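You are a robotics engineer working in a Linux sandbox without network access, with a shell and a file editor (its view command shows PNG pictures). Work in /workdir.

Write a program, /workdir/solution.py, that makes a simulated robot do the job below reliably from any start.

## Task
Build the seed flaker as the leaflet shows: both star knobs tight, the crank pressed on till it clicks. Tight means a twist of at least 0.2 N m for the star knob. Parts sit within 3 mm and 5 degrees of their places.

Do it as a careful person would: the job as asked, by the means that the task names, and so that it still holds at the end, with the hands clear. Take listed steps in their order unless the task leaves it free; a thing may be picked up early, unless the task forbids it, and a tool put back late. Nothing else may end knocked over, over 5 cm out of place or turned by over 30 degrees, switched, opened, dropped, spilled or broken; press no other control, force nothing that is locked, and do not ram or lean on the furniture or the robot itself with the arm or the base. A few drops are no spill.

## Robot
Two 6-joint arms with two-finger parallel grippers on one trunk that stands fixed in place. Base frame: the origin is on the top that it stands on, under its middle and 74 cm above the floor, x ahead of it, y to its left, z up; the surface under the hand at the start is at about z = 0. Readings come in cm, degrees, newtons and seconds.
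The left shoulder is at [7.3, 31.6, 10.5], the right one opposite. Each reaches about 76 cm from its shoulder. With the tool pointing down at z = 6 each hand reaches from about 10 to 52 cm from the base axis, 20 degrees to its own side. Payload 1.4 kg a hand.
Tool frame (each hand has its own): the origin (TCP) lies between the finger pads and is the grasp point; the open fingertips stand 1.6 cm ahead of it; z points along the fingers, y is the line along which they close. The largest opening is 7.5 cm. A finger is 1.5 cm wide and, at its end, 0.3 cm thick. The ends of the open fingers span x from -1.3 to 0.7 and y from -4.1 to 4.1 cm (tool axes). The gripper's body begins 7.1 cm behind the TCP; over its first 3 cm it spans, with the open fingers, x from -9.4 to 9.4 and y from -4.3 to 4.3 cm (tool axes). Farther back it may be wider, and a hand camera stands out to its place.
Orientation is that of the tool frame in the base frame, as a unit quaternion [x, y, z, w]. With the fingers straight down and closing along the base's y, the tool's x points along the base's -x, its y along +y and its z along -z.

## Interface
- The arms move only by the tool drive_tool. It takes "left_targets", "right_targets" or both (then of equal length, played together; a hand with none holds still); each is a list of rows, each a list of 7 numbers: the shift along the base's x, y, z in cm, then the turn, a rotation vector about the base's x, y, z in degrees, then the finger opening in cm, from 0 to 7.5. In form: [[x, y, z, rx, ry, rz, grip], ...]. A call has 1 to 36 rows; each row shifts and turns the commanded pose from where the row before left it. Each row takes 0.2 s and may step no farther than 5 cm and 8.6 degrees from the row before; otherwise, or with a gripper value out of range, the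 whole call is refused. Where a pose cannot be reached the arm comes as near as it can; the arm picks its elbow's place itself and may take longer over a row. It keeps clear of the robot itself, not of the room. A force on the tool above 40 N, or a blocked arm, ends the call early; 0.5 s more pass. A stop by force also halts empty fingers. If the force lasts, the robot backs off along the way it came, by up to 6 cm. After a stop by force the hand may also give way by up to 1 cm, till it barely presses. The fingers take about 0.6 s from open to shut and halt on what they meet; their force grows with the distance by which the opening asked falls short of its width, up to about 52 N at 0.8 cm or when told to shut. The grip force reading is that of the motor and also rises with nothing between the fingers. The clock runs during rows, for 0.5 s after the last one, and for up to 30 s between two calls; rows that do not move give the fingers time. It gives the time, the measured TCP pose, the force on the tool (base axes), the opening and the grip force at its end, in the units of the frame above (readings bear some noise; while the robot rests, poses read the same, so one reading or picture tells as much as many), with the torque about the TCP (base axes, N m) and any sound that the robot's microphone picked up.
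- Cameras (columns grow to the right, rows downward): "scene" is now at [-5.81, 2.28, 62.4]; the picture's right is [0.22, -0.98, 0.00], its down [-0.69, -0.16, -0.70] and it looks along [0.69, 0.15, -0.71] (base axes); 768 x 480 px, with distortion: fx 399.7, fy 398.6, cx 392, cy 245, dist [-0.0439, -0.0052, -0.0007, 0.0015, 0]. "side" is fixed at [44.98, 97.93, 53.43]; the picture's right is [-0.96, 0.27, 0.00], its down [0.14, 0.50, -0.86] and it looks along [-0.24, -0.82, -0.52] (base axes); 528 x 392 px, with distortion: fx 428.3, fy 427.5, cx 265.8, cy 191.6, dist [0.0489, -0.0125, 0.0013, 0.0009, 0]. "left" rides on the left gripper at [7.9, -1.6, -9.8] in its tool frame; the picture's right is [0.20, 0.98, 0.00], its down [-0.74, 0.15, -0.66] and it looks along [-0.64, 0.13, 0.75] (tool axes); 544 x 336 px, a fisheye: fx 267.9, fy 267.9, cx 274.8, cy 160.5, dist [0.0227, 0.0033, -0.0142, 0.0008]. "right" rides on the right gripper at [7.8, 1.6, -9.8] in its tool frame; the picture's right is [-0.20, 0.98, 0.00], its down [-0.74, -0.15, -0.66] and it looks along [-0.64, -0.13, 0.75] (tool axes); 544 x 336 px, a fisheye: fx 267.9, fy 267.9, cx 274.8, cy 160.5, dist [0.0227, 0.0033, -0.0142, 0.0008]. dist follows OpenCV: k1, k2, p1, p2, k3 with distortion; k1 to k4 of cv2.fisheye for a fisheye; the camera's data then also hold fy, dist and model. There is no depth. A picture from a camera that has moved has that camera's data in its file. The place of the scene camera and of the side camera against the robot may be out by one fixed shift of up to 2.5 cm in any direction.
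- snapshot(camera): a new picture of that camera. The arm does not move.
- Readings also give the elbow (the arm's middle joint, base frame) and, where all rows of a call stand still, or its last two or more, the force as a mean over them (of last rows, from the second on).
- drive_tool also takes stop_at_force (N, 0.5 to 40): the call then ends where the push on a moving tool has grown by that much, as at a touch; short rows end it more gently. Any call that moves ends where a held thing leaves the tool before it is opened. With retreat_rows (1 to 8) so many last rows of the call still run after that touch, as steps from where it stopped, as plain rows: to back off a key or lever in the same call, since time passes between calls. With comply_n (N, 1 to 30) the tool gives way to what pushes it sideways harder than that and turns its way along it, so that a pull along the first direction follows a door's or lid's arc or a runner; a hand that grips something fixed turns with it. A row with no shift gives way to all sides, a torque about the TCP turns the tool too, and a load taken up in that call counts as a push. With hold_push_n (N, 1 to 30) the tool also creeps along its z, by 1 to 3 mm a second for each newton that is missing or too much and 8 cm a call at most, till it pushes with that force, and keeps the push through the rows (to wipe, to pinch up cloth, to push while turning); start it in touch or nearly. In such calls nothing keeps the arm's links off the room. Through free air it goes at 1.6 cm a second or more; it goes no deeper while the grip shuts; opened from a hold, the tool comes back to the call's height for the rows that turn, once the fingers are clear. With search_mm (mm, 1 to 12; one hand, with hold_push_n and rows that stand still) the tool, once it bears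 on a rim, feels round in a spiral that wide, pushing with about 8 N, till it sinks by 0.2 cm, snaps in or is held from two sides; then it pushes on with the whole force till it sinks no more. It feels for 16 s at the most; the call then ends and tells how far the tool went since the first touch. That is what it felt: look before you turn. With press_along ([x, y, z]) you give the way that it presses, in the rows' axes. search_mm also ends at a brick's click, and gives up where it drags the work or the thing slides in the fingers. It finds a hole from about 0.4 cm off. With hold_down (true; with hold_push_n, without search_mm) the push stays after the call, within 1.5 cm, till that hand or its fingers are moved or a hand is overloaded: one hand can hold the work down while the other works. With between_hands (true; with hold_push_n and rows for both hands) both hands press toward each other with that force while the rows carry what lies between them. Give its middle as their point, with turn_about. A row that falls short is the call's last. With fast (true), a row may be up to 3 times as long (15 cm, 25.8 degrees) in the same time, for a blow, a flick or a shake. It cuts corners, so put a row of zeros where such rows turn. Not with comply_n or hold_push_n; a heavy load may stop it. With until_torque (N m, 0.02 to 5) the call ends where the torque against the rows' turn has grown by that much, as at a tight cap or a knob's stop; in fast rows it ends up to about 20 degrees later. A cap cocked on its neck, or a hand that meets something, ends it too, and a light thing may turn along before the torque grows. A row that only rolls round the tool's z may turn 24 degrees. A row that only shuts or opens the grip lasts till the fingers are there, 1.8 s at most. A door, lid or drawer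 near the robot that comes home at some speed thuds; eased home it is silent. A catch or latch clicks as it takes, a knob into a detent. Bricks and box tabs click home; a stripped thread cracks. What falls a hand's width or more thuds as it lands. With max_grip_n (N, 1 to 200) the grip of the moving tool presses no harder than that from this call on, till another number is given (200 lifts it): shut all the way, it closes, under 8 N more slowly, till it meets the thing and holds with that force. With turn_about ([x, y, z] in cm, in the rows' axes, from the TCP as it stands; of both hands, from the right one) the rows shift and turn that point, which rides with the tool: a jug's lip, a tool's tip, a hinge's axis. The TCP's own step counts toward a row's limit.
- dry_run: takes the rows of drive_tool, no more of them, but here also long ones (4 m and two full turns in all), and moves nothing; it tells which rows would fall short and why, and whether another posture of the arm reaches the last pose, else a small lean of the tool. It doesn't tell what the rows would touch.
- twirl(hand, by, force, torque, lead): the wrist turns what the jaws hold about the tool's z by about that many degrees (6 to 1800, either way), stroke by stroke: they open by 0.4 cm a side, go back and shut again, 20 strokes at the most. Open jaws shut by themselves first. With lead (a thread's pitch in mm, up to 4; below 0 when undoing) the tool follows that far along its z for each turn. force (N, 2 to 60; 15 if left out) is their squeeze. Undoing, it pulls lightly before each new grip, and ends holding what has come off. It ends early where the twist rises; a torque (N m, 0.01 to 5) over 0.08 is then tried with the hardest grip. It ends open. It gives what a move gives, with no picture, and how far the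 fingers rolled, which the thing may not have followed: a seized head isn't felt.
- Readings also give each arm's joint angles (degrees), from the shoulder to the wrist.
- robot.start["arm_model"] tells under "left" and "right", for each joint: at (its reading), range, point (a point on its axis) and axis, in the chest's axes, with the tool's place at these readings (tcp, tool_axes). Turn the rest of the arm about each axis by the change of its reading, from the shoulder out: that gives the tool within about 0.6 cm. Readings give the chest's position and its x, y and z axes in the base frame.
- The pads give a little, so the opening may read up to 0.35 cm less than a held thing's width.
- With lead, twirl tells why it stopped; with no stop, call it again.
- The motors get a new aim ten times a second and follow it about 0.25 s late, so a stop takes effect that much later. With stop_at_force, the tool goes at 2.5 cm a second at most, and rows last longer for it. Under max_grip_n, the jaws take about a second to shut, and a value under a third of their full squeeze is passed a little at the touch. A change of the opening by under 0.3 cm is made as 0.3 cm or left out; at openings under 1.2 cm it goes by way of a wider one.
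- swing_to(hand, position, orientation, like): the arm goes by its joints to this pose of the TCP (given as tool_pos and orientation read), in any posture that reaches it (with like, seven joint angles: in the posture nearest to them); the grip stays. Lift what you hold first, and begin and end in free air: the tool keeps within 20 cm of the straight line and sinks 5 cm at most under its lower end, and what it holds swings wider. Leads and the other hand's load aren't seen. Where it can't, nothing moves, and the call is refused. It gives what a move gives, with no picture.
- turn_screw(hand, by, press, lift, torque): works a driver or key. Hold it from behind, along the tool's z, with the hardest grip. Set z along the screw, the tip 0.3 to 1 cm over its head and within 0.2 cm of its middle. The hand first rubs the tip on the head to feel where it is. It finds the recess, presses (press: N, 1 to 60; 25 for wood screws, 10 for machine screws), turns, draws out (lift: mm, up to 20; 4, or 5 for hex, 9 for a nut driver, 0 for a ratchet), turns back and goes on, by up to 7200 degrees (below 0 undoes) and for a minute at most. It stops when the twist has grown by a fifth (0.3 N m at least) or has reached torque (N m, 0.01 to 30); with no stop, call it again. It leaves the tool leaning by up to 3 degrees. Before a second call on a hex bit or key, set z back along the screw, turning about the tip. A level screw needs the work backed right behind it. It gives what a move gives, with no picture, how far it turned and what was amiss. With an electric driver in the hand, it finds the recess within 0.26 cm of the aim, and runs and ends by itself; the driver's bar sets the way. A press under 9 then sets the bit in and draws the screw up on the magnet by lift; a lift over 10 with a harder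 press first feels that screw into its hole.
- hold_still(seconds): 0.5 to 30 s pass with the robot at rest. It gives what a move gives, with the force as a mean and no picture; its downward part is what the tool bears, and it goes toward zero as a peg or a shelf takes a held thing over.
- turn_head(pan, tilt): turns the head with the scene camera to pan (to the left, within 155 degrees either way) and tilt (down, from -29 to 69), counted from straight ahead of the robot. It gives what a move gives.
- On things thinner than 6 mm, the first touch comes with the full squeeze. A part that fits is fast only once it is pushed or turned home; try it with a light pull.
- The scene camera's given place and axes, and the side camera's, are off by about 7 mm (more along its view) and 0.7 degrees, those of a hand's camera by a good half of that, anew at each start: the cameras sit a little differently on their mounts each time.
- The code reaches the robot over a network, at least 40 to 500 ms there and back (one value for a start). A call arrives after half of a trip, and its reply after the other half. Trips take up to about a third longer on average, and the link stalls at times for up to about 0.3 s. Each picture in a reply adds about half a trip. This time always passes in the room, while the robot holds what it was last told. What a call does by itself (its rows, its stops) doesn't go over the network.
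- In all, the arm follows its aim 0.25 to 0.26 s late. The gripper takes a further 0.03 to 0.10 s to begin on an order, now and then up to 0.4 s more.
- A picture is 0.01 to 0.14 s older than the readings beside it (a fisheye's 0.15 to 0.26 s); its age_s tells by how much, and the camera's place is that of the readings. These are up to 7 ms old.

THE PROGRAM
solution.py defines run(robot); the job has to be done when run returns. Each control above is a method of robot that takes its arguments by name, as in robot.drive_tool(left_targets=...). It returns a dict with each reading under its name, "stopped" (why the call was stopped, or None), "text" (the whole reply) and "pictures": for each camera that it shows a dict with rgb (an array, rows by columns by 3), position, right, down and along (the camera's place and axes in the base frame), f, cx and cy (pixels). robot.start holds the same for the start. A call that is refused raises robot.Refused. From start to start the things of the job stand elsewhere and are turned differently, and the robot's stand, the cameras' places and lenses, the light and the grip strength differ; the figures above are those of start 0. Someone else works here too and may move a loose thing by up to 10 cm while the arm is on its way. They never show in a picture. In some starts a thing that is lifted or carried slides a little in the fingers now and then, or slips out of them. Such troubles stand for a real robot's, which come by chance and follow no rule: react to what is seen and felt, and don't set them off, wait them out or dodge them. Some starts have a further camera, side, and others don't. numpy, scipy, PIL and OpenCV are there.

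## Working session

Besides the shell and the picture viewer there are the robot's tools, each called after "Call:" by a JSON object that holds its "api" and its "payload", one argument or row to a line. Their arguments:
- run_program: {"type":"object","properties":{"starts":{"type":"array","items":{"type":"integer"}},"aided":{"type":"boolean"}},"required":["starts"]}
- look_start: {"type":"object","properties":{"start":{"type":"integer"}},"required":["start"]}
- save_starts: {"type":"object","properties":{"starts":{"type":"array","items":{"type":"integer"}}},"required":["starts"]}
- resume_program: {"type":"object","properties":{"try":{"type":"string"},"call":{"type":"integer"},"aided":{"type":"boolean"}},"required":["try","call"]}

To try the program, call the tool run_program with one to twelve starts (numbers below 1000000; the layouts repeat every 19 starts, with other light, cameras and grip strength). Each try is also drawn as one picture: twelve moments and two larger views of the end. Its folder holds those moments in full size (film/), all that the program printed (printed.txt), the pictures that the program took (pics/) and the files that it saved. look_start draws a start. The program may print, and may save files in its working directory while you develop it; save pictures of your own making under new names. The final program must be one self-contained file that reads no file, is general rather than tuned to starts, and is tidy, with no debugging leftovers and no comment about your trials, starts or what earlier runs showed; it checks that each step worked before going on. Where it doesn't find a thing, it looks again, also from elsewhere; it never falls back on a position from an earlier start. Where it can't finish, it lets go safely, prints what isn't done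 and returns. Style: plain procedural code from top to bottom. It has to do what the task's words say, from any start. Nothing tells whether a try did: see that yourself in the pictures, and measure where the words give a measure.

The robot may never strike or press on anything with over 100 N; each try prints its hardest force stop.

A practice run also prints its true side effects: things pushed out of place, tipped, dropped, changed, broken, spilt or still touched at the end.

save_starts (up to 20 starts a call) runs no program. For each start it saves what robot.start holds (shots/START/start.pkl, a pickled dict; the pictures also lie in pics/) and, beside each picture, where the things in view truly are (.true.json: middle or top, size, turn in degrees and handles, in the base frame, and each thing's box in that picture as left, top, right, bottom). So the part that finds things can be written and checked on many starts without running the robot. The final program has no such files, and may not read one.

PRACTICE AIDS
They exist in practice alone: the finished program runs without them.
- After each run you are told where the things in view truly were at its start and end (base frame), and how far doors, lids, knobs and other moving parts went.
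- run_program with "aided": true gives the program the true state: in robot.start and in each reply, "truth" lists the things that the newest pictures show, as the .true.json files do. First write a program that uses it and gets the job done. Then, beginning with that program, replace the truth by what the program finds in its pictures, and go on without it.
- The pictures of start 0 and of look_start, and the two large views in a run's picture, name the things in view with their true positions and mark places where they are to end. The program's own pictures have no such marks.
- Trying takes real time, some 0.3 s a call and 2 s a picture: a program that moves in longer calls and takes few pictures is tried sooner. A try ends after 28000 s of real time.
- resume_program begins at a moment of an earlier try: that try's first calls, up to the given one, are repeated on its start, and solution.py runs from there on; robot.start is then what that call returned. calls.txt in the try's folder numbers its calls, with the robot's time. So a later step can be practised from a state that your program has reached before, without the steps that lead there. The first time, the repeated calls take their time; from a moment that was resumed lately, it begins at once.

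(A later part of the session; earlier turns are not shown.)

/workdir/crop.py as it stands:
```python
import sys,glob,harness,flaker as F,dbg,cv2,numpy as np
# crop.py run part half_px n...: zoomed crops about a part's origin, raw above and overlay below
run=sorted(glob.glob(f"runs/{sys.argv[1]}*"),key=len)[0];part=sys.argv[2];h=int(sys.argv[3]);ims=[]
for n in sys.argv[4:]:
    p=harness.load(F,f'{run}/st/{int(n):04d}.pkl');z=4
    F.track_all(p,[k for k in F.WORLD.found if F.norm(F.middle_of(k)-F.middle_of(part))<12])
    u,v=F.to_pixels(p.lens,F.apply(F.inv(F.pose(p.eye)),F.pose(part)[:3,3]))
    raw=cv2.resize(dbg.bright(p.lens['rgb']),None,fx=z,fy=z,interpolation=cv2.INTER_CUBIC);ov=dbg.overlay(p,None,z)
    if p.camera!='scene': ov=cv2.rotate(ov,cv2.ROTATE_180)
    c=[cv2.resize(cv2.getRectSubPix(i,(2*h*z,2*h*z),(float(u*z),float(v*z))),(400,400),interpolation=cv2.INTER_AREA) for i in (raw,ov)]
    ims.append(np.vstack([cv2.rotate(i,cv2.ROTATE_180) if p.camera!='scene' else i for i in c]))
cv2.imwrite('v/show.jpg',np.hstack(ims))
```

```bash
cd /workdir; for s in 12 13; do W=900 ./lg 038_start$s 0 30 | grep -o "^[0-9]* search.*\|^[0-9]* label.\{0,40\}\|^[0-9]* look for.*"; done; W=300 ./lg 038_start12 37 102 | grep -v ' [lr][0-9]*} .*) $' | cut -c1-150 | head -40
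```

```text
23 search side 1 12.231735433722955 |side 2 q0.79 c0.98 s0 a30 |side 2 q0.73 c0.92 s0 a22 |side 2 q0.66 c0.98 s0 a50 |side 2 wide q0.66 c0.98 s0 a50 |side 2 q0.82 c0.96 s0 a12 |side 2 q0.78 c0.60 s0 a5 |side 2 q0.82 c0.96 s0 a11 |side 2 q0.78 c0.98 s0 a28 
23 search side 2 7.705347870075902 |block 1 q0.76 c0.95 s0 a22 |block 1 q0.79 c0.81 s0 a14 |block 1 q0.70 c0.79 s0 a12 |block 1 wide q0.71 c0.86 s0 a12 |block 1 q0.66 c0.73 s1 a20 |block 1 wide q0.68 c0.71 s0 a20 |block 1 q0.75 c0.79 s1 a13 |block 1 q0.64 c0.37 s0 a6 |block 1 q0.79 c0.98 s0 a10 |block 1 q0.63 c0.72 s0 a9 |block 1 wide q0.66 c0.70 s0 a9 
23 search block 1 5.1158567799446555 |block 2 q0.66 c0.81 s1 a23 |block 2 wide q0.66 c0.83 s1 a22 |block 2 q0.71 c0.75 s1 a13 |block 2 wide q0.72 c0.78 s0 a12 |block 2 q0.63 c0.29 s0 a10 BAD |block 2 wide q0.66 c0.31 s0 a11 |block 2 q0.67 c0.80 s0 a18 |block 2 wide q0.68 c0.82 s0 a18 |block 2 q0.62 c0.80 s0 a10 |block 2 wide q0.67 c0.80 s1 a9 |block 2 q0.72 c0.33 s0 a5 |block 2 q0.69 c0.87 s0 a10 |block 2 wide q0.70 c0.89 s0 a10 
23 search block 2 2.1019258605171047 |block 3 q0.74 c0.98 s1 a14 |block 3 q0.63 c0.78 s0 a16 |block 3 wide q0.64 c0.76 s0 a15 |block 3 q0.68 c0.87 s0 a4 |block 3 q0.59 c0.58 s0 a18 |block 3 wide q0.59 c0.60 s0 a18 |block 3 q0.70 c0.86 s0 a12 |block 3 wide q0.72 c0.86 s0 a12 |block 3 q0.69 c0.51 s0 a6 |block 3 q0.75 c0.94 s0 a13 |block 3 q0.62 c0.59 s0 a10 |block 3 wide q0.65 c0.62 s0 a10 
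23 search block 3 2.856517162257763 |block 4 q0.69 c0.84 s0 a12 |block 4 wide q0.71 c0.84 s0 a12 |block 4 q0.68 c0.79 s3 a13 |block 4 wide q0.71 c0.86 s0 a13 |block 4 q0.59 c0.64 s0 a11 |block 4 wide q0.60 c0.65 s0 a13 |block 4 q0.60 c0.88 s0 a11 |block 4 wide q0.64 c0.87 s0 a11 |block 4 q0.58 c0.56 s0 a17 |block 4 wide q0.62 c0.55 s1 a17 |block 4 q0.70 c0.86 s0 a8 |block 4 wide q0.73 c0.89 s0 a9 |block 4 q0.73 c0.29 s0 a4 |block 4 q0.67 c0.78 s0 a9 |block 4 wide q0.67 c0.78 s0 a10 
23 search block 4 1.675647221286967 |long roller q0.85 c0.90 s0 a18 |long roller q0.72 c0.96 s4 a29 |long roller wide q0.74 c0.96 s0 a29 |long roller q0.67 c0.95 s2 a28 |long roller wide q0.71 c0.95 s0 a28 |long roller q0.68 c0.97 s1 a25 |long roller wide q0.87 c0.81 s1 a25 
23 search long roller 5.27620480149468 |short roller q0.77 c0.94 s0 a25 |short roller q0.69 c0.97 s5 a12 |short roller wide q0.85 c0.97 s0 a11 |short roller q0.70 c0.95 s1 a21 |short roller wide q0.73 c0.93 s0 a21 |short roller q0.57 c0.98 s10 a24 |short roller wide q0.70 c0.97 s0 a24 |short roller q0.61 c0.98 s0 a22 |short roller wide q0.85 c0.82 s1 a22 
23 search short roller 5.643277985553274 |crank q0.72 c0.97 s0 a16 |crank q0.79 c0.35 s0 a10 |crank q0.69 c0.74 s1 a13 |crank wide q0.72 c0.73 s0 a12 |crank q0.71 c0.94 s3 a15 |crank wide q0.80 c0.92 s1 a15 |crank q0.65 c0.98 s1 a20 |crank wide q0.71 c0.98 s0 a20 |crank q0.69 c0.98 s1 a18 |crank wide q0.83 c0.98 s0 a17 
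23 search crank 4.606716151917498 |panel 1 q0.91 c0.70 s0 a16 |panel 1 q0.69 c0.56 s2 a15 |panel 1 wide q0.76 c0.57 s1 a15 |panel 1 q0.74 c0.82 s0 a8 |panel 1 q0.71 c0.66 s0 a10 |panel 1 wide q0.82 c0.62 s1 a10 |panel 1 q0.70 c0.89 s0 a8 |panel 1 wide q0.71 c0.89 s0 a8 
23 search panel 1 3.2888896773340877 |panel 2 q0.95 c0.59 s0 a13 |panel 2 q0.79 c0.60 s1 a12 |panel 2 q0.78 c0.87 s0 a5 |panel 2 q0.78 c0.74 s0 a5 
23 search panel 2 3.0710567638047483
23 label -25.9217830113041 {'foot': 7, 'knob 1':
21 search side 1 9.391126836526633 |side 2 q0.80 c0.89 s0 a34 |side 2 q0.67 c0.87 s8 a22 |side 2 wide q0.65 c0.87 s7 a19 |side 2 q0.39 c0.82 s0 a15 BAD |side 2 wide q0.84 c0.92 s1 a24 |side 2 q0.69 c0.90 s14 a16 |side 2 wide q0.70 c0.91 s5 a16 |side 2 q0.70 c0.92 s2 a9 |side 2 wide q0.84 c0.92 s0 a8 |side 2 q0.65 c0.98 s6 a25 |side 2 wide q0.69 c0.98 s0 a25 
21 search side 2 2.931071415419183 |block 1 q0.64 c0.83 s1 a18 |block 1 wide q0.72 c0.79 s2 a17 |block 1 q0.65 c0.68 s6 a22 |block 1 wide q0.69 c0.73 s1 a23 |block 1 q0.63 c0.94 s1 a20 |block 1 wide q0.65 c0.94 s0 a20 |block 1 q0.67 c0.62 s0 a13 |block 1 wide q0.66 c0.63 s0 a13 |block 1 q0.61 c0.67 s0 a8 |block 1 wide q0.62 c0.79 s0 a8 
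21 search block 1 1.462646992468836 |block 2 q0.74 c0.65 s0 a18 |block 2 q0.66 c0.38 s1 a22 |block 2 wide q0.69 c0.46 s1 a23 |block 2 q0.61 c0.79 s1 a19 |block 2 wide q0.65 c0.82 s0 a19 |block 2 q0.61 c0.73 s0 a9 |block 2 wide q0.62 c0.75 s0 a9 
21 search block 2 0.6786991699834867 |block 3 q0.70 c0.65 s0 a29 |block 3 wide q0.70 c0.65 s0 a28 |block 3 q0.57 c0.63 s2 a9 |block 3 wide q0.59 c0.55 s0 a10 |block 3 q0.63 c0.78 s0 a17 |block 3 wide q0.64 c0.72 s0 a17 |block 3 q0.53 c0.58 s0 a13 BAD |block 3 wide q0.61 c0.62 s1 a12 |block 3 q0.57 c0.61 s0 a8 |block 3 wide q0.61 c0.69 s0 a8 
21 search block 3 0.8605501904928439 |block 4 q0.73 c0.58 s1 a21 |block 4 q0.65 c0.65 s3 a11 |block 4 wide q0.71 c0.56 s1 a10 |block 4 q0.64 c0.73 s0 a14 |block 4 wide q0.63 c0.69 s0 a15 |block 4 q0.66 c0.54 s0 a10 |block 4 wide q0.67 c0.54 s0 a9 |block 4 q0.61 c0.71 s0 a7 |block 4 wide q0.63 c0.71 s0 a7 
21 search block 4 0.6788287645555886 |long roller q0.76 c0.83 s0 a25 |long roller q0.46 c0.97 s2 a13 BAD |long roller wide q0.89 c0.97 s1 a11 |long roller q0.64 c0.84 s3 a21 |long roller wide q0.65 c0.84 s0 a21 |long roller q0.65 c0.97 s1 a15 |long roller wide q0.69 c0.94 s0 a15 |long roller q0.55 c0.92 s1 a5 BAD
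21 search long roller 3.735784616677452 |short roller q0.76 c0.95 s0 a18 |short roller q0.65 c0.60 s0 a3 |short roller q0.21 c0.12 s0 a4 BAD |short roller q0.42 c0.78 s2 a22 BAD |short roller wide q0.64 c0.92 s1 a22 |short roller q0.69 c0.74 s4 a12 |short roller wide q0.78 c0.72 s0 a12 
21 search short roller 1.2030359340857437 |crank q0.95 c0.98 s0 a23 |crank q0.77 c0.63 s1 a16 |crank q0.74 c0.31 s0 a9 |crank q0.67 c0.53 s0 a9 |crank wide q0.75 c0.50 s1 a9 |crank q0.53 c0.98 s0 a15 BAD |crank wide q0.55 c0.98 s1 a15 BAD |crank q0.76 c0.69 s1 a12 |crank q0.82 c0.96 s1 a16 
21 search crank 5.083165177245329 |panel 1 q0.67 c0.96 s0 a8 |panel 1 wide q0.68 c0.85 s0 a8 |panel 1 q0.70 c0.40 s0 a13 |panel 1 wide q0.71 c0.39 s0 a12 |panel 1 q0.70 c0.42 s3 a12 |panel 1 wide q0.75 c0.37 s0 a12 |panel 1 q0.60 c0.43 s1 a10 |panel 1 wide q0.74 c0.53 s2 a10 
21 search panel 1 0.574819823830599
21 search panel 2 False
21 label -18.976601727651353 {'foot': 6, 'knob 1
23 look for panel 2 [46.47 56. 0. ] 0 0
25 look for panel 2 [46.47 56. 0. ] 0.9514499449697923 [47.09 55.85 0.4 -0.01 -0.03 90.22]
29 look for panel 2 [46.82 55.6 0. ] 2.0649533652273404 [47.07 55.86 0.4 -0.01 -0.11 90.28]

37 pic left |foot q0.91 c0.78 s10 a42 
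37 CHECK slide_foot
37 TIME wall 220 robot 85 cpu 61
39 pic left |side 1 q0.87 c0.98 s6 a51 
39 over side 1 [-0.09 -0.31 -0.18 0.11 -0.22 -0.01]
41 pic left |side 1 q0.82 c0.98 s5 a52 
41 over side 1 [-0.01 -0.19 0.07 0.1 0.14 0.07]
43 at side 1 [0.05 0.05 0.09 0.15 0.23 0.14] 1.36
47 pic left |side 1 q0.75 c0.95 s1 a52 
49 set down side 1 [ 0.21 0.01 0.32 -0.17 -0.36 0.05]
54 pic left |side 1 q0.82 c0.81 s2 a50 
54 over side 1 [ 0.37 -0.1 0.15 -0.22 0.26 -0.01]
56 pic left |side 1 q0.84 c0.81 s1 a47 
56 over side 1 [ 0.06 -0.06 -0.15 0.16 0.38 -0.08]
58 at side 1 [-0.08 0.06 0.08 -0.09 -0.03 -0.12] 1.36
61 pic left |side 1 q0.75 c0.97 s1 a62 |foot q0.91 c0.95 s1 a17 
63 pic right |foot q0.87 c0.90 s8 a37 |side 1 q0.81 c0.98 s1 a37 
66 pic left |foot q0.94 c0.95 s1 a16 |side 1 q0.77 c0.97 s0 a61 
67 pic right |foot q0.78 c0.86 s3 a33 |side 1 q0.86 c0.93 s2 a51 
67 line side 1 0.24 [ 0.62 -1.61 0. ] [1.66 1.26 1.55] [1. 1. 1. 1. 1. 1.]
68 line side 1 0.11 [ 0.43 -0.31 0. ] [0.45 0.08 0.46] [ True True True True True True]
69 line side 1 0.02 [-1.18 -0.17 0. ] [1.19 0.59 0.93] [ True False False False True True]
70 line side 1 0.17 [0.11 0.15 0. ] [0.2 0.12 0.11] [ True True True True True True]
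71 entered side 1 0.55 [-0.55 -1.24 0. ] [0.32 0.39 0.33 1.61 1.73 1.65]
72 home side 1 0.07 [ 1.02 -0.17 0. ]
75 pic left |foot q0.91 c0.95 s8 a19 |side 1 q0.80 c0.97 s1 a55 
76 pic right |foot q0.77 c0.83 s1 a33 |side 1 q0.88 c0.83 s8 a52 
76 seated side 1 [Y, Y] [-0.04 0.04 0.02 0.13 0.11 -0.03] [-0.04 0.04 0.02 0.13 0.11 -0.03]
76 CHECK side 1
76 TIME wall 312 robot 166 cpu 68
78 pic left |side 2 q0.74 c0.96 s2 a52 
78 over side 2 [ 0.19 -0.21 -0.1 -0.01 0.09 -0.08]
80 pic left |side 2 q0.75 c0.98 s5 a51 
80 over side 2 [ 0.02 -0.1 -0.01 0.02 0.01 -0.11]
82 at side 2 [-0.09 -0.04 0.14 0.2 0.2 0.12] 1.36
86 pic left |side 2 q0.65 c0.98 s1 a51 |side 2 wide q0.64 c0.98 s0 a51 |foot q0.89 c0.91 s0 a12 |side 1 q0.80 c0.92 s6 a78 
88 pic right |side 2 q0.83 c0.98 s3 a31 |foot q0.72 c0.75 s0 a23 |foot wide q0.72 c0.75 s0 a23 |side 1 q0.81 c0.60 s1 a6 
91 pic left |foot q0.88 c0.96 s0 a14 |side 2 q0.64 c0.98 s0 a48 |side 2 wide q0.67 c0.98 s0 a52 |side 1 q0.86 c0.89 s3 a78 
92 pic right |foot q0.72 c0.68 s1 a25 |side 2 q0.89 c0.94 s3 a27 |side 1 q0.83 c0.96 s0 a30 
```

```bash
cd /workdir; sed -n 135,305p src/20_shapes.py
```

```text
        add_rectangle(shape, (-t, t), (s * n0, s * n1), notch, 0.5)
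        add_path(shape, [(t, s * y, z) for y, z in ((g0, h), (g0, floor), (g1, floor), (g1, h))], False, 0.6)
        for x, (y, z) in product((-t, t), ((w, 0), (n0, notch), (n1, notch))):
            shape["edges"].append(line((x, s * y, z), (x, s * y, h), 0.55))
        for x, ys in ((t, (n1, g0)), (deep, (n1, w)), (t, (g1, w))):
            add_solid(shape, corners((-t, x), s * np.array(ys), (floor - 1, h)), "wood" if x == deep else None)
    for y, zs in ((w, (0, floor)), (g0, (floor - 1, notch)), (n0, (notch - 1, h))):
        add_solid(shape, corners((-t, t), (-y, y), zs), "wood")
    add_lathe(shape, at(), [(h, 0.26), (13.15, 0.26)], [], None)
    return finished(shape, 360, [(0, 90), (0, -90), (90, 0), (-90, 0)])


def roller_shape(end):
    """Its axis is x, and its shaft ends at -5.2 and at end."""
    shape = new_shape()
    add_lathe(shape, ALONG_X, [(-3.14, 1.59), (3.14, 1.59)], [0, 1], "steel")
    add_lathe(shape, ALONG_X, [(-5.2, 0.47), (-3.14, 0.47)], [0], "steel")
    add_lathe(shape, ALONG_X, [(3.14, 0.47), (end, 0.47)], [1], "steel")
    return finished(shape, 360 if end > 5.2 else 180)


def block_shape():
    shape = new_shape()
    add_box(shape, (-0.69, 0.69), (-0.49, 0.49), (0, 3), "brass", 0.25)
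    for s in (-1, 1):
        add_box(shape, (s * 0.79, s * 1.03), (-0.785, 0.785), (1.48, 3), "brass", 0.25)
    return finished(shape, 180, [(90, 0), (0, 90), (180, 0)])


def panel_shape():
    shape = new_shape()
    add_box(shape, (-3.7, 3.7), (-0.2, 0.2), (0, 6), "cream", 0.35)
    shape["edges"] = [rows[(rows[:, 2] > 0) | (np.abs(rows[:, 0]) > 2.4)] for rows in shape["edges"]]
    return finished(shape, 180, [(90, 0)])


def top_shape():
    shape = new_shape()
    add_rounded_rims(shape, 5.2, 4.8, 0.45, (0, 1))
    shape["edges"] += [ring(at(z=1), 1.65), ring(at(-SIDE_X, 0, 1), 0.355), ring(at(SIDE_X, 0, 1), 0.355)]
    for s in (-1, 1):
        add_solid(shape, corners((s * 1.65, s * 5.15), (-4.65, 4.65), (0, 1)), "wood")
        add_solid(shape, corners((-5.05, 5.05), (s * 1.65, s * 4.75), (0, 1)), "wood")
    return finished(shape, 180, rack=1)


def knob_shape():
    shape = new_shape()
    add_lathe(shape, at(), [(0, 0.68), (0.5, 0.68)], [], None)
    add_lathe(shape, at(), [(0.5, 1.33), (1.6, 1.33)], [0, 1], "red")
    shape["edges"].append(ring(at(z=1.6), 0.28))
    return finished(shape, 0, [(180, 0), (90, 0), (40, 0)])


def crank_shape():
    """The origin is the mouth of its bore, x runs into the bore and y along the arm."""
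    shape = new_shape()
    add_lathe(shape, ALONG_X, [(0, 1.09), (1.55, 1.09)], [0, 1], "steel")
    shape["edges"].append(ring(ALONG_X, 0.56))
    shape["edges"] += [line((x, -0.4, z), (x, 5.8, z)) for x in (1.55, 2.04) for z in (-0.9, 0.9)]
    add_solid(shape, corners((1.55, 2.04), (-0.9, 6.3), (-0.9, 0.9)), None)
    add_lathe(shape, at(y=5.47) @ ALONG_X, [(2.2, 0.8), (3.0, 1.03), (4.75, 1.03), (5.55, 0.74)], [3], "wood")
    return finished(shape, 360, [(180, 0), (48, 76), (-26, -86)])


def drawer_shape():
    """The origin is at the bottom of the front plate's back, and y runs to the rear."""
    shape = new_shape()
    a, length, h, wall = 3.2, 9.58, 3.37, 0.34
    add_box(shape, (-4, 4), (-0.6, 0), (0, 3.6), "wood")
    for x, front, rear, z in ((a, 0, length, 0), (a, 0, length, h), (a - wall, 0.4, length - wall, h)):
        add_path(shape, [(-x, front, z), (-x, rear, z), (x, rear, z), (x, front, z)], False, 0.5)
    for s in (-1, 1):
        shape["edges"].append(line((s * a, length, 0), (s * a, length, h)))
        add_solid(shape, corners((s * (a - wall), s * a), (0, length), (0, h)), "wood")
    for ys in ((0, 0.4), (length - wall, length)):
        add_solid(shape, corners((-a, a), ys, (0, h)), "wood")
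    add_solid(shape, corners((-a, a), (0, length), (0, wall)), "wood")
    add_lathe(shape, at(z=2.02) @ ALONG_Y, [(-2.2, 0.6), (-0.6, 0.66)], [0], None)
    return finished(shape, 360, [(-7, 90), (-7, -90), (-179, 0), (-90, 0)])


def hopper_shape():
    shape = new_shape()
    add_lathe(shape, at(), [(0, 1.43), (0.8, 1.52)], [0], "copper")
    add_lathe(shape, at(), [(0.8, 2.01), (2.88, 2.04), (5.16, 3.56), (7, 3.55)], [0, 3], "copper")
    return finished(shape, 0, [(180, 0), (70.6, 0)])


def lid_shape():
    shape = new_shape()
    add_lathe(shape, at(), [(0, 2.98), (0.69, 3.1)], [0], None)
    add_lathe(shape, at(), [(0.69, 3.7), (1.2, 3.7)], [0, 1], "wood")
    add_lathe(shape, at(), [(1.2, 0.92), (3.42, 1.03)], [1], "wood")
    return finished(shape, 0, [(140, 0), (180, 0)])


def finger_shape(s):
    """One finger of a shut gripper in the tool's frame; s tells on which side of y it is."""
    shape = new_shape()
    tip, far_tip, far_root, root, nail, knee, shoulder = np.array([
        (0.56, -0.03, 1.55), (-0.64, -0.04, 1.33), (-4.87, 0.21, -3.32), (0.66, 0.33, -5.22),
        (0.63, 0.28, 1.57), (0.63, 0.76, -1.12), (0.66, 2.03, -4.22)]) * (1, s, 1)
    add_path(shape, [root, tip, far_tip, far_root], False, 0.25)
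    add_path(shape, [nail, knee, shoulder], False, 0.2)
    add_solid(shape, [tip, far_tip, far_root, root, nail, knee], None)
    add_solid(shape, [knee, shoulder, far_root, root], None)
    add_solid(shape, np.vstack([corners((-6.6, 1.1), (s * 0.2, s * 2.9), (-7.1, -6.0)),
                                [shoulder, far_root]]), None)
    return finished(shape)


def palm_shape():
    shape = new_shape()
    add_solid(shape, corners((-9.4, 2.0), (-4.5, 4.5), (-13.5, -7.1)), None)
    add_solid(shape, corners((1.0, 10.0), (-4.0, 4.0), (-13.5, -7.1)), None)
    return finished(shape)


SHAPES = {"foot": foot_shape(), "side": side_shape(), "long": roller_shape(8.0), "short": roller_shape(5.2),
          "block": block_shape(), "panel": panel_shape(), "top": top_shape(), "knob": knob_shape(),
          "crank": crank_shape(), "drawer": drawer_shape(), "hopper": hopper_shape(), "lid": lid_shape()}
FINGERS, PALM = {s: finger_shape(s) for s in (-1, 1)}, palm_shape()
PARTS = ("foot", "knob 1", "knob 2", "hopper", "side 1", "side 2", "top", "drawer", "lid", "block 1", "block 2",
         "block 3", "block 4", "long roller", "short roller", "crank", "panel 1", "panel 2")


def kind_of(name):
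    return name.split()[0]


def shape_of(name):
    return SHAPES[kind_of(name)]


def outline(shape, eye):
    """The sharp edges and the outlines of the round faces, as seen from eye."""
    rows = [shape["edges"]]
    for T, z0, r0, z1, r1 in shape["cones"]:
        x, y, z = (eye - T[:3, 3]) @ T[:3, :3]
        cosine = (r0 + (z - z0) * (r1 - r0) / (z1 - z0)) / (np.hypot(x, y) + 1e-9)
        for s in (-1, 1) if abs(cosine) < 1 else ():
            out = heading(bearing((x, y)) + s * np.arccos(cosine) / RAD)
            rows.append(line(*apply(T, [out * r0 + z0 * UP, out * r1 + z1 * UP]), 0.35))
    return np.vstack(rows)


def distance_to(shape, points):
    """How far the points lie outside the shape at least; below zero inside it."""
    heights = shape["planes"][:, :3] @ points.T + shape["planes"][:, 3:]
    return np.maximum.reduceat(heights, shape["starts"]).min(0)


def gap(a, Ta, b, Tb):
    """About how far two shapes are apart."""
    apart = norm(apply(Ta, a["middle"]) - apply(Tb, b["middle"])) - a["radius"] - b["radius"]
    if apart > FAR:
        return apart
    T = inv(Ta) @ Tb
    return min(distance_to(a, apply(T, b["points"])).min(), distance_to(b, apply(inv(T), a["points"])).min())


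def behind(shape, points, eye, grow):
    """Which points the shape, grown by so much, hides from eye."""
    planes, starts = shape["planes"], shape["starts"]
    here = planes[:, :3] @ points.T + (planes[:, 3:] - grow)
    there = (planes[:, :3] @ eye + planes[:, 3] - grow)[:, None]
    cross = here / np.where(np.abs(here - there) < 1e-9, 1e-9, here - there)
    enter = np.maximum.reduceat(np.where(here > 0, np.where(there > 0, 2, cross), 0), starts)
    leave = np.minimum.reduceat(np.where((here <= 0) & (there > 0), cross, 1), starts)
    return (enter < leave).any(0)
```

```bash
cd /workdir; W=330 ./lg 038_start16 657 880 | grep -v ' [lr][0-9]*} .*) $' | grep -v "^[0-9]* line" | cut -c1-170 | awk 'NR<75 || /TROUBLE/'
```

```text
657 pic right
657 seated knob 2 [Y, None] [ 0.04 0.09 -0.04 -0.06 -0.05 0. ] [ 0.03 0.07 0. -0.06 -0.05 0. ]
657 CHECK knob 2
657 TIME wall 1763 robot 1452 cpu 224
660 pic left |crank q0.77 c0.91 s3 a37 
660 over crank [ 0.17 0.01 0.11 -0.37 0.37 -1.04]
662 at crank [-0.12 0.03 -0.11 -0.21 0.29 -0.08] 0.43
665 TROUBLE an arm was stopped while on its way: dropped on purpose
665 CHECK t665
671 pic right |drawer q0.75 c0.80 s5 a48 |foot q0.56 c0.64 s1 a17 |foot wide q0.58 c0.68 s1 a14 |side 2 q0.88 c0.97 s0 a7 |top q0.73 c0.94 s1 a4 |short roller q0.70 c0.72
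671 look for crank [36.94 -1.78 0. ] 0 0
673 pic right |foot q0.77 c0.70 s4 a21 |side 2 q0.69 c0.92 s1 a12 |side 1 q0.78 c0.65 s2 a10 |top q0.62 c0.93 s3 a9 |long roller q0.46 c0.12 s1 a8 BAD |drawer q0.74 c0.93
673 look for crank [36.94 -1.78 0. ] 1.9583866570524486 [ 38.79 1.14 1.46 -0.02 -0.09 -94.01]
675 pic right |drawer q0.70 c0.90 s10 a16 |drawer wide q0.77 c0.90 s0 a16 |foot q0.67 c0.76 s2 a18 |foot wide q0.73 c0.78 s0 a15 |side 2 q0.87 c0.97 s1 a6 |lid q0.88 c0.8
677 pic right |drawer q0.73 c0.97 s9 a31 |lid q0.87 c0.89 s3 a15 |crank q0.76 c0.97 s0 a32 |crank q0.73 c0.76 s1 a19 |crank q0.73 c0.90 s3 a23 |crank q0.72 c0.98 s2 a30 
677 look for crank [41.06 -2.08 0. ] 4.778747317069298 [ 38.86 1.2 1.47 -0.06 -0.27 -95.35]
681 pic left |crank q0.68 c0.90 s1 a38 |crank wide q0.69 c0.90 s0 a38 
681 over crank [ 0.05 -0.09 0.07 0.05 0.27 -0.16]
683 at crank [ 0.08 0.08 0.09 -0.38 0.48 -0.06] 0.43
687 pic left |side 2 q0.70 c0.97 s5 a17 |side 2 wide q0.72 c0.97 s2 a17 |long roller q0.50 c0.44 s6 a14 BAD |crank q0.76 c0.83 s3 a31 |top q0.64 c0.83 s2 a20 |top wide q0
689 pic right |foot q0.69 c0.94 s1 a9 |side 2 q0.82 c0.91 s1 a8 |long roller q0.81 c0.43 s0 a4 |crank q0.66 c0.80 s4 a21 |crank wide q0.79 c0.80 s1 a21 
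692 pic left |side 2 q0.64 c0.98 s3 a20 |side 2 wide q0.66 c0.98 s1 a21 |long roller q0.52 c0.36 s5 a9 BAD |crank q0.69 c0.86 s11 a32 |crank wide q0.78 c0.87 s1 a31 |side
693 pic right |foot q0.59 c0.92 s0 a11 |crank q0.81 c0.90 s2 a18 
694 entered crank 0.80 [0. 0.7 0.31] [0.38 0.44 0.54 5.09 5.67 2.67]
695 push 0 0.66 [[ 0. -0.02 -0.02]]
696 push 1 0.25 [[ 0. 0.01 -0.18]]
697 push 2 -0.70 [[ 0. 0.01 -0.2 ]]
698 push 3 -1.42 [[ 0. 0.02 -0.02]]
699 push 5 -1.51 [[ 0. -0.13 0.07]]
700 push 8 -1.66 [[ 0. -0.07 0.07]]
701 push 11 -1.92 [[ 0. -0.1 0.04]]
702 push 13 -2.11 [[ 0. -0.09 0.04]]
703 push 15 -2.26 [[ 0. -0.1 0.08]]
704 push 17 -2.68 [[ 0. -0.11 0.25]]
705 push 19 -3.27 [[ 0. -0.33 0.32]]
706 push 21 -3.55 [[ 0. -0.42 0.26]]
707 push 23 -3.86 [[ 0. -0.42 0.22]]
708 push 25 -4.20 [[ 0. -0.41 0.34]]
709 push 8 -3.39 [[ 0. -0.52 0.8 ]]
710 push 2 -2.45 [[ 0. -0.54 0.28]]
711 push 0 -2.01 [[ 0. -0.4 -0.38]]
712 push -2 -1.03 [[ 0. -0.29 -0.08]]
713 push 0 -1.06 [[ 0. -0.09 -0.23]]
718 pic left |side 2 q0.36 c0.92 s0 a21 BAD |side 2 wide q0.48 c0.92 s6 a20 BAD |crank q0.49 c0.79 s5 a32 BAD |crank wide q0.79 c0.84 s1 a33 |long roller q0.46 c0.39 s2 a
720 pic right |foot q0.35 c0.87 s2 a18 BAD |foot wide q0.76 c0.87 s3 a13 |side 2 q0.76 c0.92 s0 a5 |long roller q0.44 c0.18 s1 a7 BAD |crank q0.82 c0.80 s7 a18 
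723 pic left |side 2 q0.62 c0.98 s7 a20 |side 2 wide q0.63 c0.98 s6 a20 |long roller q0.62 c0.12 s0 a4 BAD |side 1 q0.46 c0.82 s1 a6 BAD |crank q0.77 c0.85 s1 a33 |top q0
724 pic right |foot q0.62 c0.69 s3 a18 |foot wide q0.71 c0.72 s0 a15 |side 2 q0.69 c0.92 s1 a10 |side 1 q0.87 c0.60 s0 a3 |top q0.77 c0.48 s0 a5 |crank q0.62 c0.78 s1 a15
726 entered crank 0.64 [ 0. -0.85 -1.28] [ 1.07 0.82 0.78 10.83 11.65 8.08]
727 push 0 0.71 [[ 0. -0.08 -0.17]]
728 push 1 0.03 [[ 0. -0.06 -0.21]]
729 push 2 -1.13 [[ 0. -0.03 -0.36]]
730 push 3 -1.15 [[ 0. -0.1 -0.38]]
731 push 5 -1.22 [[ 0. -0.14 -0.38]]
732 push 8 -1.56 [[ 0. -0.09 -0.25]]
733 push 11 -1.99 [[ 0. -0.1 -0.07]]
734 push 13 -2.34 [[ 0. -0.08 0.09]]
735 push 15 -2.55 [[ 0. -0.09 0.16]]
736 push 17 -2.81 [[ 0. -0.12 0.26]]
737 push 19 -3.33 [[ 0. -0.24 0.26]]
738 push 21 -3.77 [[ 0. -0.38 0.21]]
739 push 23 -5.13 [[ 0. -0.05 0.08]]
740 push 25 -6.00 [[ 0. -0.3 0.09]]
741 push 8 -5.33 [[ 0. -0.19 0.63]]
742 push 2 -4.41 [[ 0. -0.21 0.03]]
743 push 0 -3.80 [[ 0. -0.27 -0.58]]
744 push -2 -2.80 [[ 0. -0.29 -0.38]]
745 push 0 -3.06 [[ 0. -0.1 -0.6]]
750 pic left |side 2 q0.37 c0.68 s6 a20 BAD |side 2 wide q0.50 c0.68 s5 a19 BAD |long roller q0.56 c0.92 s1 a14 |crank q0.62 c0.80 s8 a32 |crank wide q0.80 c0.83 s1 a33 |
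752 pic right |foot q0.35 c0.60 s1 a10 BAD |side 2 q0.24 c0.47 s0 a5 BAD |long roller q0.53 c0.37 s4 a5 BAD |crank q0.73 c0.80 s5 a19 
755 pic left |side 2 q0.26 c0.66 s1 a22 BAD |side 2 wide q0.33 c0.67 s6 a19 BAD |long roller q0.73 c0.66 s8 a8 |side 1 q0.24 c0.66 s1 a8 BAD |crank q0.81 c0.85 s1 a33 |to
756 pic right |foot q0.35 c0.30 s1 a14 BAD |side 2 q0.20 c0.71 s1 a5 BAD |top q0.76 c0.53 s2 a4 |side 1 q0.71 c0.87 s1 a3 |crank q0.71 c0.77 s3 a19 |crank wide q0.74 c0.7
765 entered crank 0.68 [ 0. -0.22 -0.26] [0.44 0.54 0.56 4.31 4.45 2.64]
766 push 0 0.70 [[0. 0.01 0.01]]
785 TROUBLE the crank doesn't click
855 TROUBLE an arm was stopped while pressing on the crank: left hand out of reach, approached as far as the arm can
859 TROUBLE an arm was stopped while on its way: left hand out of reach, approached as far as the arm can
863 TROUBLE an arm was stopped while on its way: left hand out of reach, approached as far as the arm can
867 TROUBLE an arm was stopped while on its way: left hand out of reach, approached as far as the arm can
867 TROUBLE SKIP crank an arm was stopped while on its way: left hand out of reach, approached as far as the arm can
873 TROUBLE the left arm has met something on its way
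876 TROUBLE the left arm has met something on its way
879 TROUBLE the left arm has met something on its way
```

```bash
cd /workdir; python3 crop.py 038_start16 "crank" 100 687 689 692 693; sed -n 118,135p src/20_shapes.py;  W=330 ./lg 038_start16 129 164 | grep -v ' [lr][0-9]*} .*) $' | grep -v "^[0-9]* line" | cut -c1-200
```

```text
                                    corners((-6.9, 6.9), [s * 6.45], (0, FOOT_TOP))]), "green")
        add_solid(shape, corners((s * 4.76, s * 7.45), (-5.5, 5.5), (0, FOOT_TOP)), "green")
    add_solid(shape, corners((-3.24, 3.24), (-5.5, 5.5), (0, FOOT_TOP)), "green")
    add_solid(shape, corners((-7, 7), (-6, 6), (0, SLOT_FLOOR)), None)
    return finished(shape, period=180)


def side_shape():
    """Its grooves are in the face towards +x."""
    shape = new_shape()
    t, w, h, notch, floor, deep = 0.7, 4.79, 11.5, 7.55, 5.5, 0.25
    n0, n1, g0, g1 = NOTCH_Y - 0.55, NOTCH_Y + 0.55, GROOVE_Y - 0.26, GROOVE_Y + 0.26
    add_rectangle(shape, (-t, t), (-n0, n0), h, 0.45)
    for s in (-1, 1):
        add_path(shape, [(-t, s * 2.4, 0), (-t, s * w, 0), (t, s * w, 0), (t, s * 2.4, 0)], False, 0.35)
        add_path(shape, [(x, s * y, h) for x, y in ((-t, n1), (t, n1), (t, g0), (deep, g0), (deep, g1),
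                                                    (t, g1), (t, w), (-t, w))])
        add_rectangle(shape, (-t, t), (s * n0, s * n1), notch, 0.5)

129 pic right |foot q0.70 c0.83 s0 a18 |foot wide q0.71 c0.84 s0 a17 |side 2 q0.81 c0.98 s2 a41 |side 1 q0.82 c0.92 s0 a18 |short roller q0.60 c0.60 s1 a11 |short roller wide q0.66 c0.61 s3 a11 
129 seated short roller [Y, Y] [ 0. -0.05 -0.06 -0. -0.14 0.11] [-0.02 -0.08 -0.02 -0. -0.14 -0.19]
129 CHECK short roller
129 TIME wall 471 robot 266 cpu 123
131 pic right |long roller q0.69 c0.84 s8 a46 |long roller wide q0.73 c0.85 s4 a47 
131 over long roller [ 0.24 -0.02 -0.09 0.53 0.34 1.11]
133 at long roller [0.03 0.12 0.17 0.42 0.01 0.19] 3.06
136 pic right |long roller q0.73 c0.70 s6 a42 
138 set down long roller [ 0.03 0.1 0.26 0.08 -0.23 0.1 ]
144 pic left |long roller q0.68 c0.59 s5 a44 |long roller wide q0.68 c0.59 s4 a44 
144 over long roller [-0.19 -0.09 -0.35 -0.44 -0.16 0.83]
146 pic left |long roller q0.68 c0.60 s1 a44 |long roller wide q0.68 c0.60 s1 a44 
146 over long roller [ 0.21 0.03 -0.22 0.36 -0.25 0.02]
148 at long roller [-0.16 0.06 -0.18 0.12 0.04 -0.09] 3.06
152 pic left |long roller q0.70 c0.67 s5 a42 |long roller wide q0.70 c0.68 s1 a43 |foot q0.90 c0.77 s3 a8 |side 1 q0.76 c0.42 s3 a61 |side 2 q0.68 c0.76 s1 a23 |side 2 wide q0.74 c0.75 s1 a24 
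154 pic right |foot q0.83 c0.74 s1 a21 |side 2 q0.84 c0.93 s0 a28 |side 1 q0.81 c0.95 s1 a20 |long roller q0.78 c0.98 s2 a24 
157 pic left |long roller q0.68 c0.66 s0 a42 |long roller wide q0.72 c0.66 s1 a43 |foot q0.79 c0.92 s0 a6 |side 1 q0.72 c0.48 s1 a59 |side 2 q0.72 c0.88 s1 a24 
158 pic right |foot q0.76 c0.59 s1 a6 |side 2 q0.80 c0.87 s4 a48 |long roller q0.63 c0.63 s1 a29 |long roller wide q0.69 c0.63 s0 a30 |side 1 q0.82 c0.87 s1 a28 
159 entered long roller 0.80 [ 0.24 -0.18 0. ] [0.3 0.28 0.31 6.75 1.63 1.28]
160 home long roller 1.02 [-0.16 -0.3 0. ]
163 pic left |long roller q0.75 c0.25 s5 a21 |foot q0.78 c0.92 s5 a9 |side 1 q0.76 c0.63 s2 a65 |side 2 q0.80 c0.84 s3 a43 
164 pic right |foot q0.78 c0.71 s0 a7 |side 2 q0.81 c0.85 s3 a46 |side 1 q0.84 c0.87 s0 a28 |long roller q0.36 c0.57 s0 a13 BAD |long roller wide q0.38 c0.53 s0 a13 BAD
164 seated long roller [Y, N] [-0.02 -0.01 -0.06 -0. 0.27 0.08] [-0.03 0.04 -0.05 0. 0.14 -0.2 ]
164 CHECK long roller
164 TIME wall 541 robot 328 cpu 130
```

View /workdir/v/show.jpg

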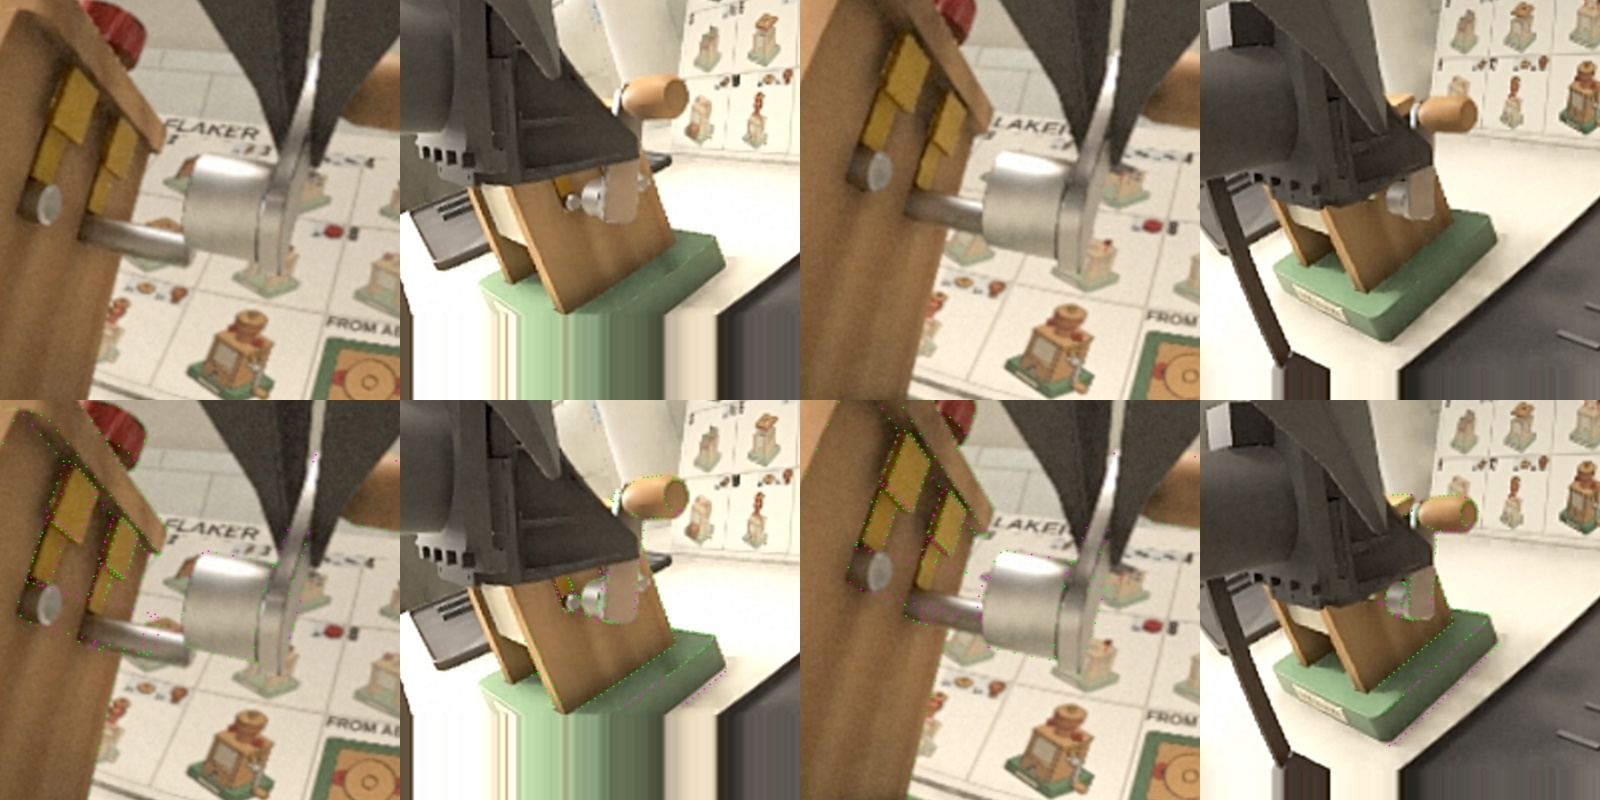

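```bash
cd /workdir; ls -d runs/*/st | tr '\n' ' '; df -h . | tail -1; sed -n 1,112p src/20_shapes.py
```

```text
runs/008_start1/st runs/008_start17/st runs/008_start6/st runs/009_start1/st runs/009_start10/st runs/009_start17/st runs/010_start0/st runs/010_start6/st runs/011_start0/st runs/012_start0/st runs/013_start0/st runs/014_start0/st runs/015_start0/st runs/016_start0/st runs/017_start0/st runs/019_start0/st runs/020_start0/st runs/021_start0/st runs/022_start0/st runs/023_start0/st runs/024_start0/st runs/025_start0/st runs/026_start0/st runs/027_start0/st runs/028_start0/st runs/029_start0/st runs/030_start0/st runs/031_start0/st runs/032_start0/st runs/033_start0/st runs/034_start1/st runs/034_start14/st runs/034_start17/st runs/034_start6/st runs/035_start1/st runs/035_start14/st runs/035_start17/st runs/035_start18/st runs/035_start6/st runs/035_start8/st runs/036_start2/st runs/036_start3/st runs/036_start4/st runs/036_start5/st runs/036_start7/st runs/036_start9/st runs/037_start3/st runs/038_start10/st runs/038_start11/st runs/038_start12/st runs/038_start13/st runs/038_start15/st runs/038_start16/st /dev/vda        252G  9.0G   73G  12% /
# ------------------------------------------------------------------------------------------ shapes
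# A shape has sharp edges (rows of point, direction and share of the edge), cones whose outline
# depends on the view, and convex solids with a colour each.

ALONG_X, ALONG_Y = turned(y=90), turned(x=-90)
FOOT_TOP, SLOT_FLOOR, SIDE_TOP, AXLE_HEIGHT, PLATE_TOP, STUD_TIP = 2.6, 1.0, 12.5, 9.05, 13.5, 14.2
SIDE_X, NOTCH_Y, GROOVE_Y = 4.0, 1.65, 3.92
FAR = 4.5


def new_shape():
    return {"edges": [np.zeros((0, 7))], "cones": [], "solids": [], "colours": []}


def line(a, b, step=0.4):
    a, b = np.array(a, float), np.array(b, float)
    n = max(1, int(norm(b - a) / step))
    rows = np.empty((n, 7))
    rows[:, :3] = a + (b - a) * (np.arange(n)[:, None] + 0.5) / n
    rows[:, 3:6], rows[:, 6] = (b - a) / norm(b - a), 1 / n
    return rows


def ring(T, radius, first=0, span=360):
    n = int(max(span / 30, radius * span * RAD / 0.4))
    a = (first + span * (np.arange(n) + 0.5) / n) * RAD
    c, s = np.cos(a), np.sin(a)
    return np.c_[apply(T, np.c_[radius * c, radius * s, 0 * a]), np.c_[-s, c, 0 * a] @ T[:3, :3].T,
                 np.full(n, span / 90 / n)]


def corners(xs, ys, zs):
    return np.array(list(product(xs, ys, zs)), float)


def add_solid(shape, points, colour):
    shape["solids"].append(np.array(points, float))
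    shape["colours"].append(colour)


def add_path(shape, points, closed=True, step=0.4):
    ends = list(points[1:]) + list(points[:1] if closed else [])
    shape["edges"] += [line(a, b, step) for a, b in zip(points, ends)]


def add_rectangle(shape, xs, ys, z, step=0.4):
    add_path(shape, corners(xs, ys, [z])[[0, 1, 3, 2]], step=step)


def add_box(shape, xs, ys, zs, colour, step=0.4):
    for z in zs:
        add_rectangle(shape, xs, ys, z, step)
    shape["edges"] += [line((x, y, zs[0]), (x, y, zs[1]), step) for x in xs for y in ys]
    add_solid(shape, corners(xs, ys, zs), colour)


def add_lathe(shape, T, profile, rims, colour):
    """A turned body about the z of T; profile is (z, radius) pairs, rims picks the sharp ones."""
    circle = np.array([heading(a) for a in range(0, 360, 24)])
    shape["edges"] += [ring(T @ at(z=profile[i][0]), profile[i][1]) for i in rims]
    for (z0, r0), (z1, r1) in zip(profile, profile[1:]):
        shape["cones"].append((T, z0, r0, z1, r1))
        add_solid(shape, apply(T, np.vstack([circle * r0 + z0 * UP, circle * r1 + z1 * UP])), colour)


def add_rounded_rims(shape, a, b, radius, heights):
    for z, s in product(heights, (-1, 1)):
        shape["edges"] += [line((radius - a, s * b, z), (a - radius, s * b, z), 0.55),
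                           line((s * a, radius - b, z), (s * a, b - radius, z), 0.55),
                           ring(at(s * (a - radius), s * (b - radius), z), radius, 90 - 90 * s, 90),
                           ring(at(-s * (a - radius), s * (b - radius), z), radius, 180 - 90 * s, 90)]


def distinct(rows, grain=0.001):
    return rows[np.unique((rows / grain).round() + 0.0, axis=0, return_index=True)[1]]


def finished(shape, period=360, tumbles=(), rack=None):
    """Adds what the searches and the clearance checks need.

    period is the symmetry about z, tumbles are the turns into the other ways in which the shape can lie,
    and rack is its height in its rack.
    """
    faces, points, spots, tints = [], [], [], []
    for solid, colour in zip(shape["solids"], shape["colours"]):
        planes = distinct(ConvexHull(solid).equations)
        faces.append(distinct(np.vstack([planes, np.c_[np.eye(3), -solid.max(0)], np.c_[-np.eye(3), solid.min(0)]])))
        touching = (np.abs(solid @ planes[:, :3].T + planes[:, 3]) < 0.01).astype(int)
        for i, j in zip(*np.nonzero(np.triu(touching @ touching.T >= 2, 1))):
            if norm(solid[i] - solid[j]) > 1.2:
                points.append(line(solid[i], solid[j], 0.7)[:, :3])
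        points.append(solid)
        inner = (solid + (solid.mean(0) - solid) * 0.4)[::max(1, len(solid) // 7)]
        spots += list(inner)
        tints += [colour] * len(inner)
    points = distinct(np.vstack(points), 0.25)
    middle = (points.min(0) + points.max(0)) / 2
    keep = [i for i, tint in enumerate(tints) if tint]
    keep = keep[::1 + len(keep) // 32]
    rests = [turned(*turn) for turn in [(0, 0), *tumbles]]
    rests = [at(*-apply(R, middle)[:2], -apply(R, points)[:, 2].min()) @ R for R in rests]
    shape.update(edges=np.vstack(shape["edges"]), planes=np.vstack(faces), points=points,
                 starts=np.cumsum([0] + [len(f) for f in faces[:-1]]), middle=middle,
                 radius=norm(points - middle, axis=1).max(), spots=np.array(spots)[keep],
                 tints=[tints[i] for i in keep], rests=rests, laid_out=rests[:1] + [at(z=rack)] * bool(rack),
                 period=period)
    return shape


def foot_shape():
    """Its label is on the face towards -y."""
    shape = new_shape()
```

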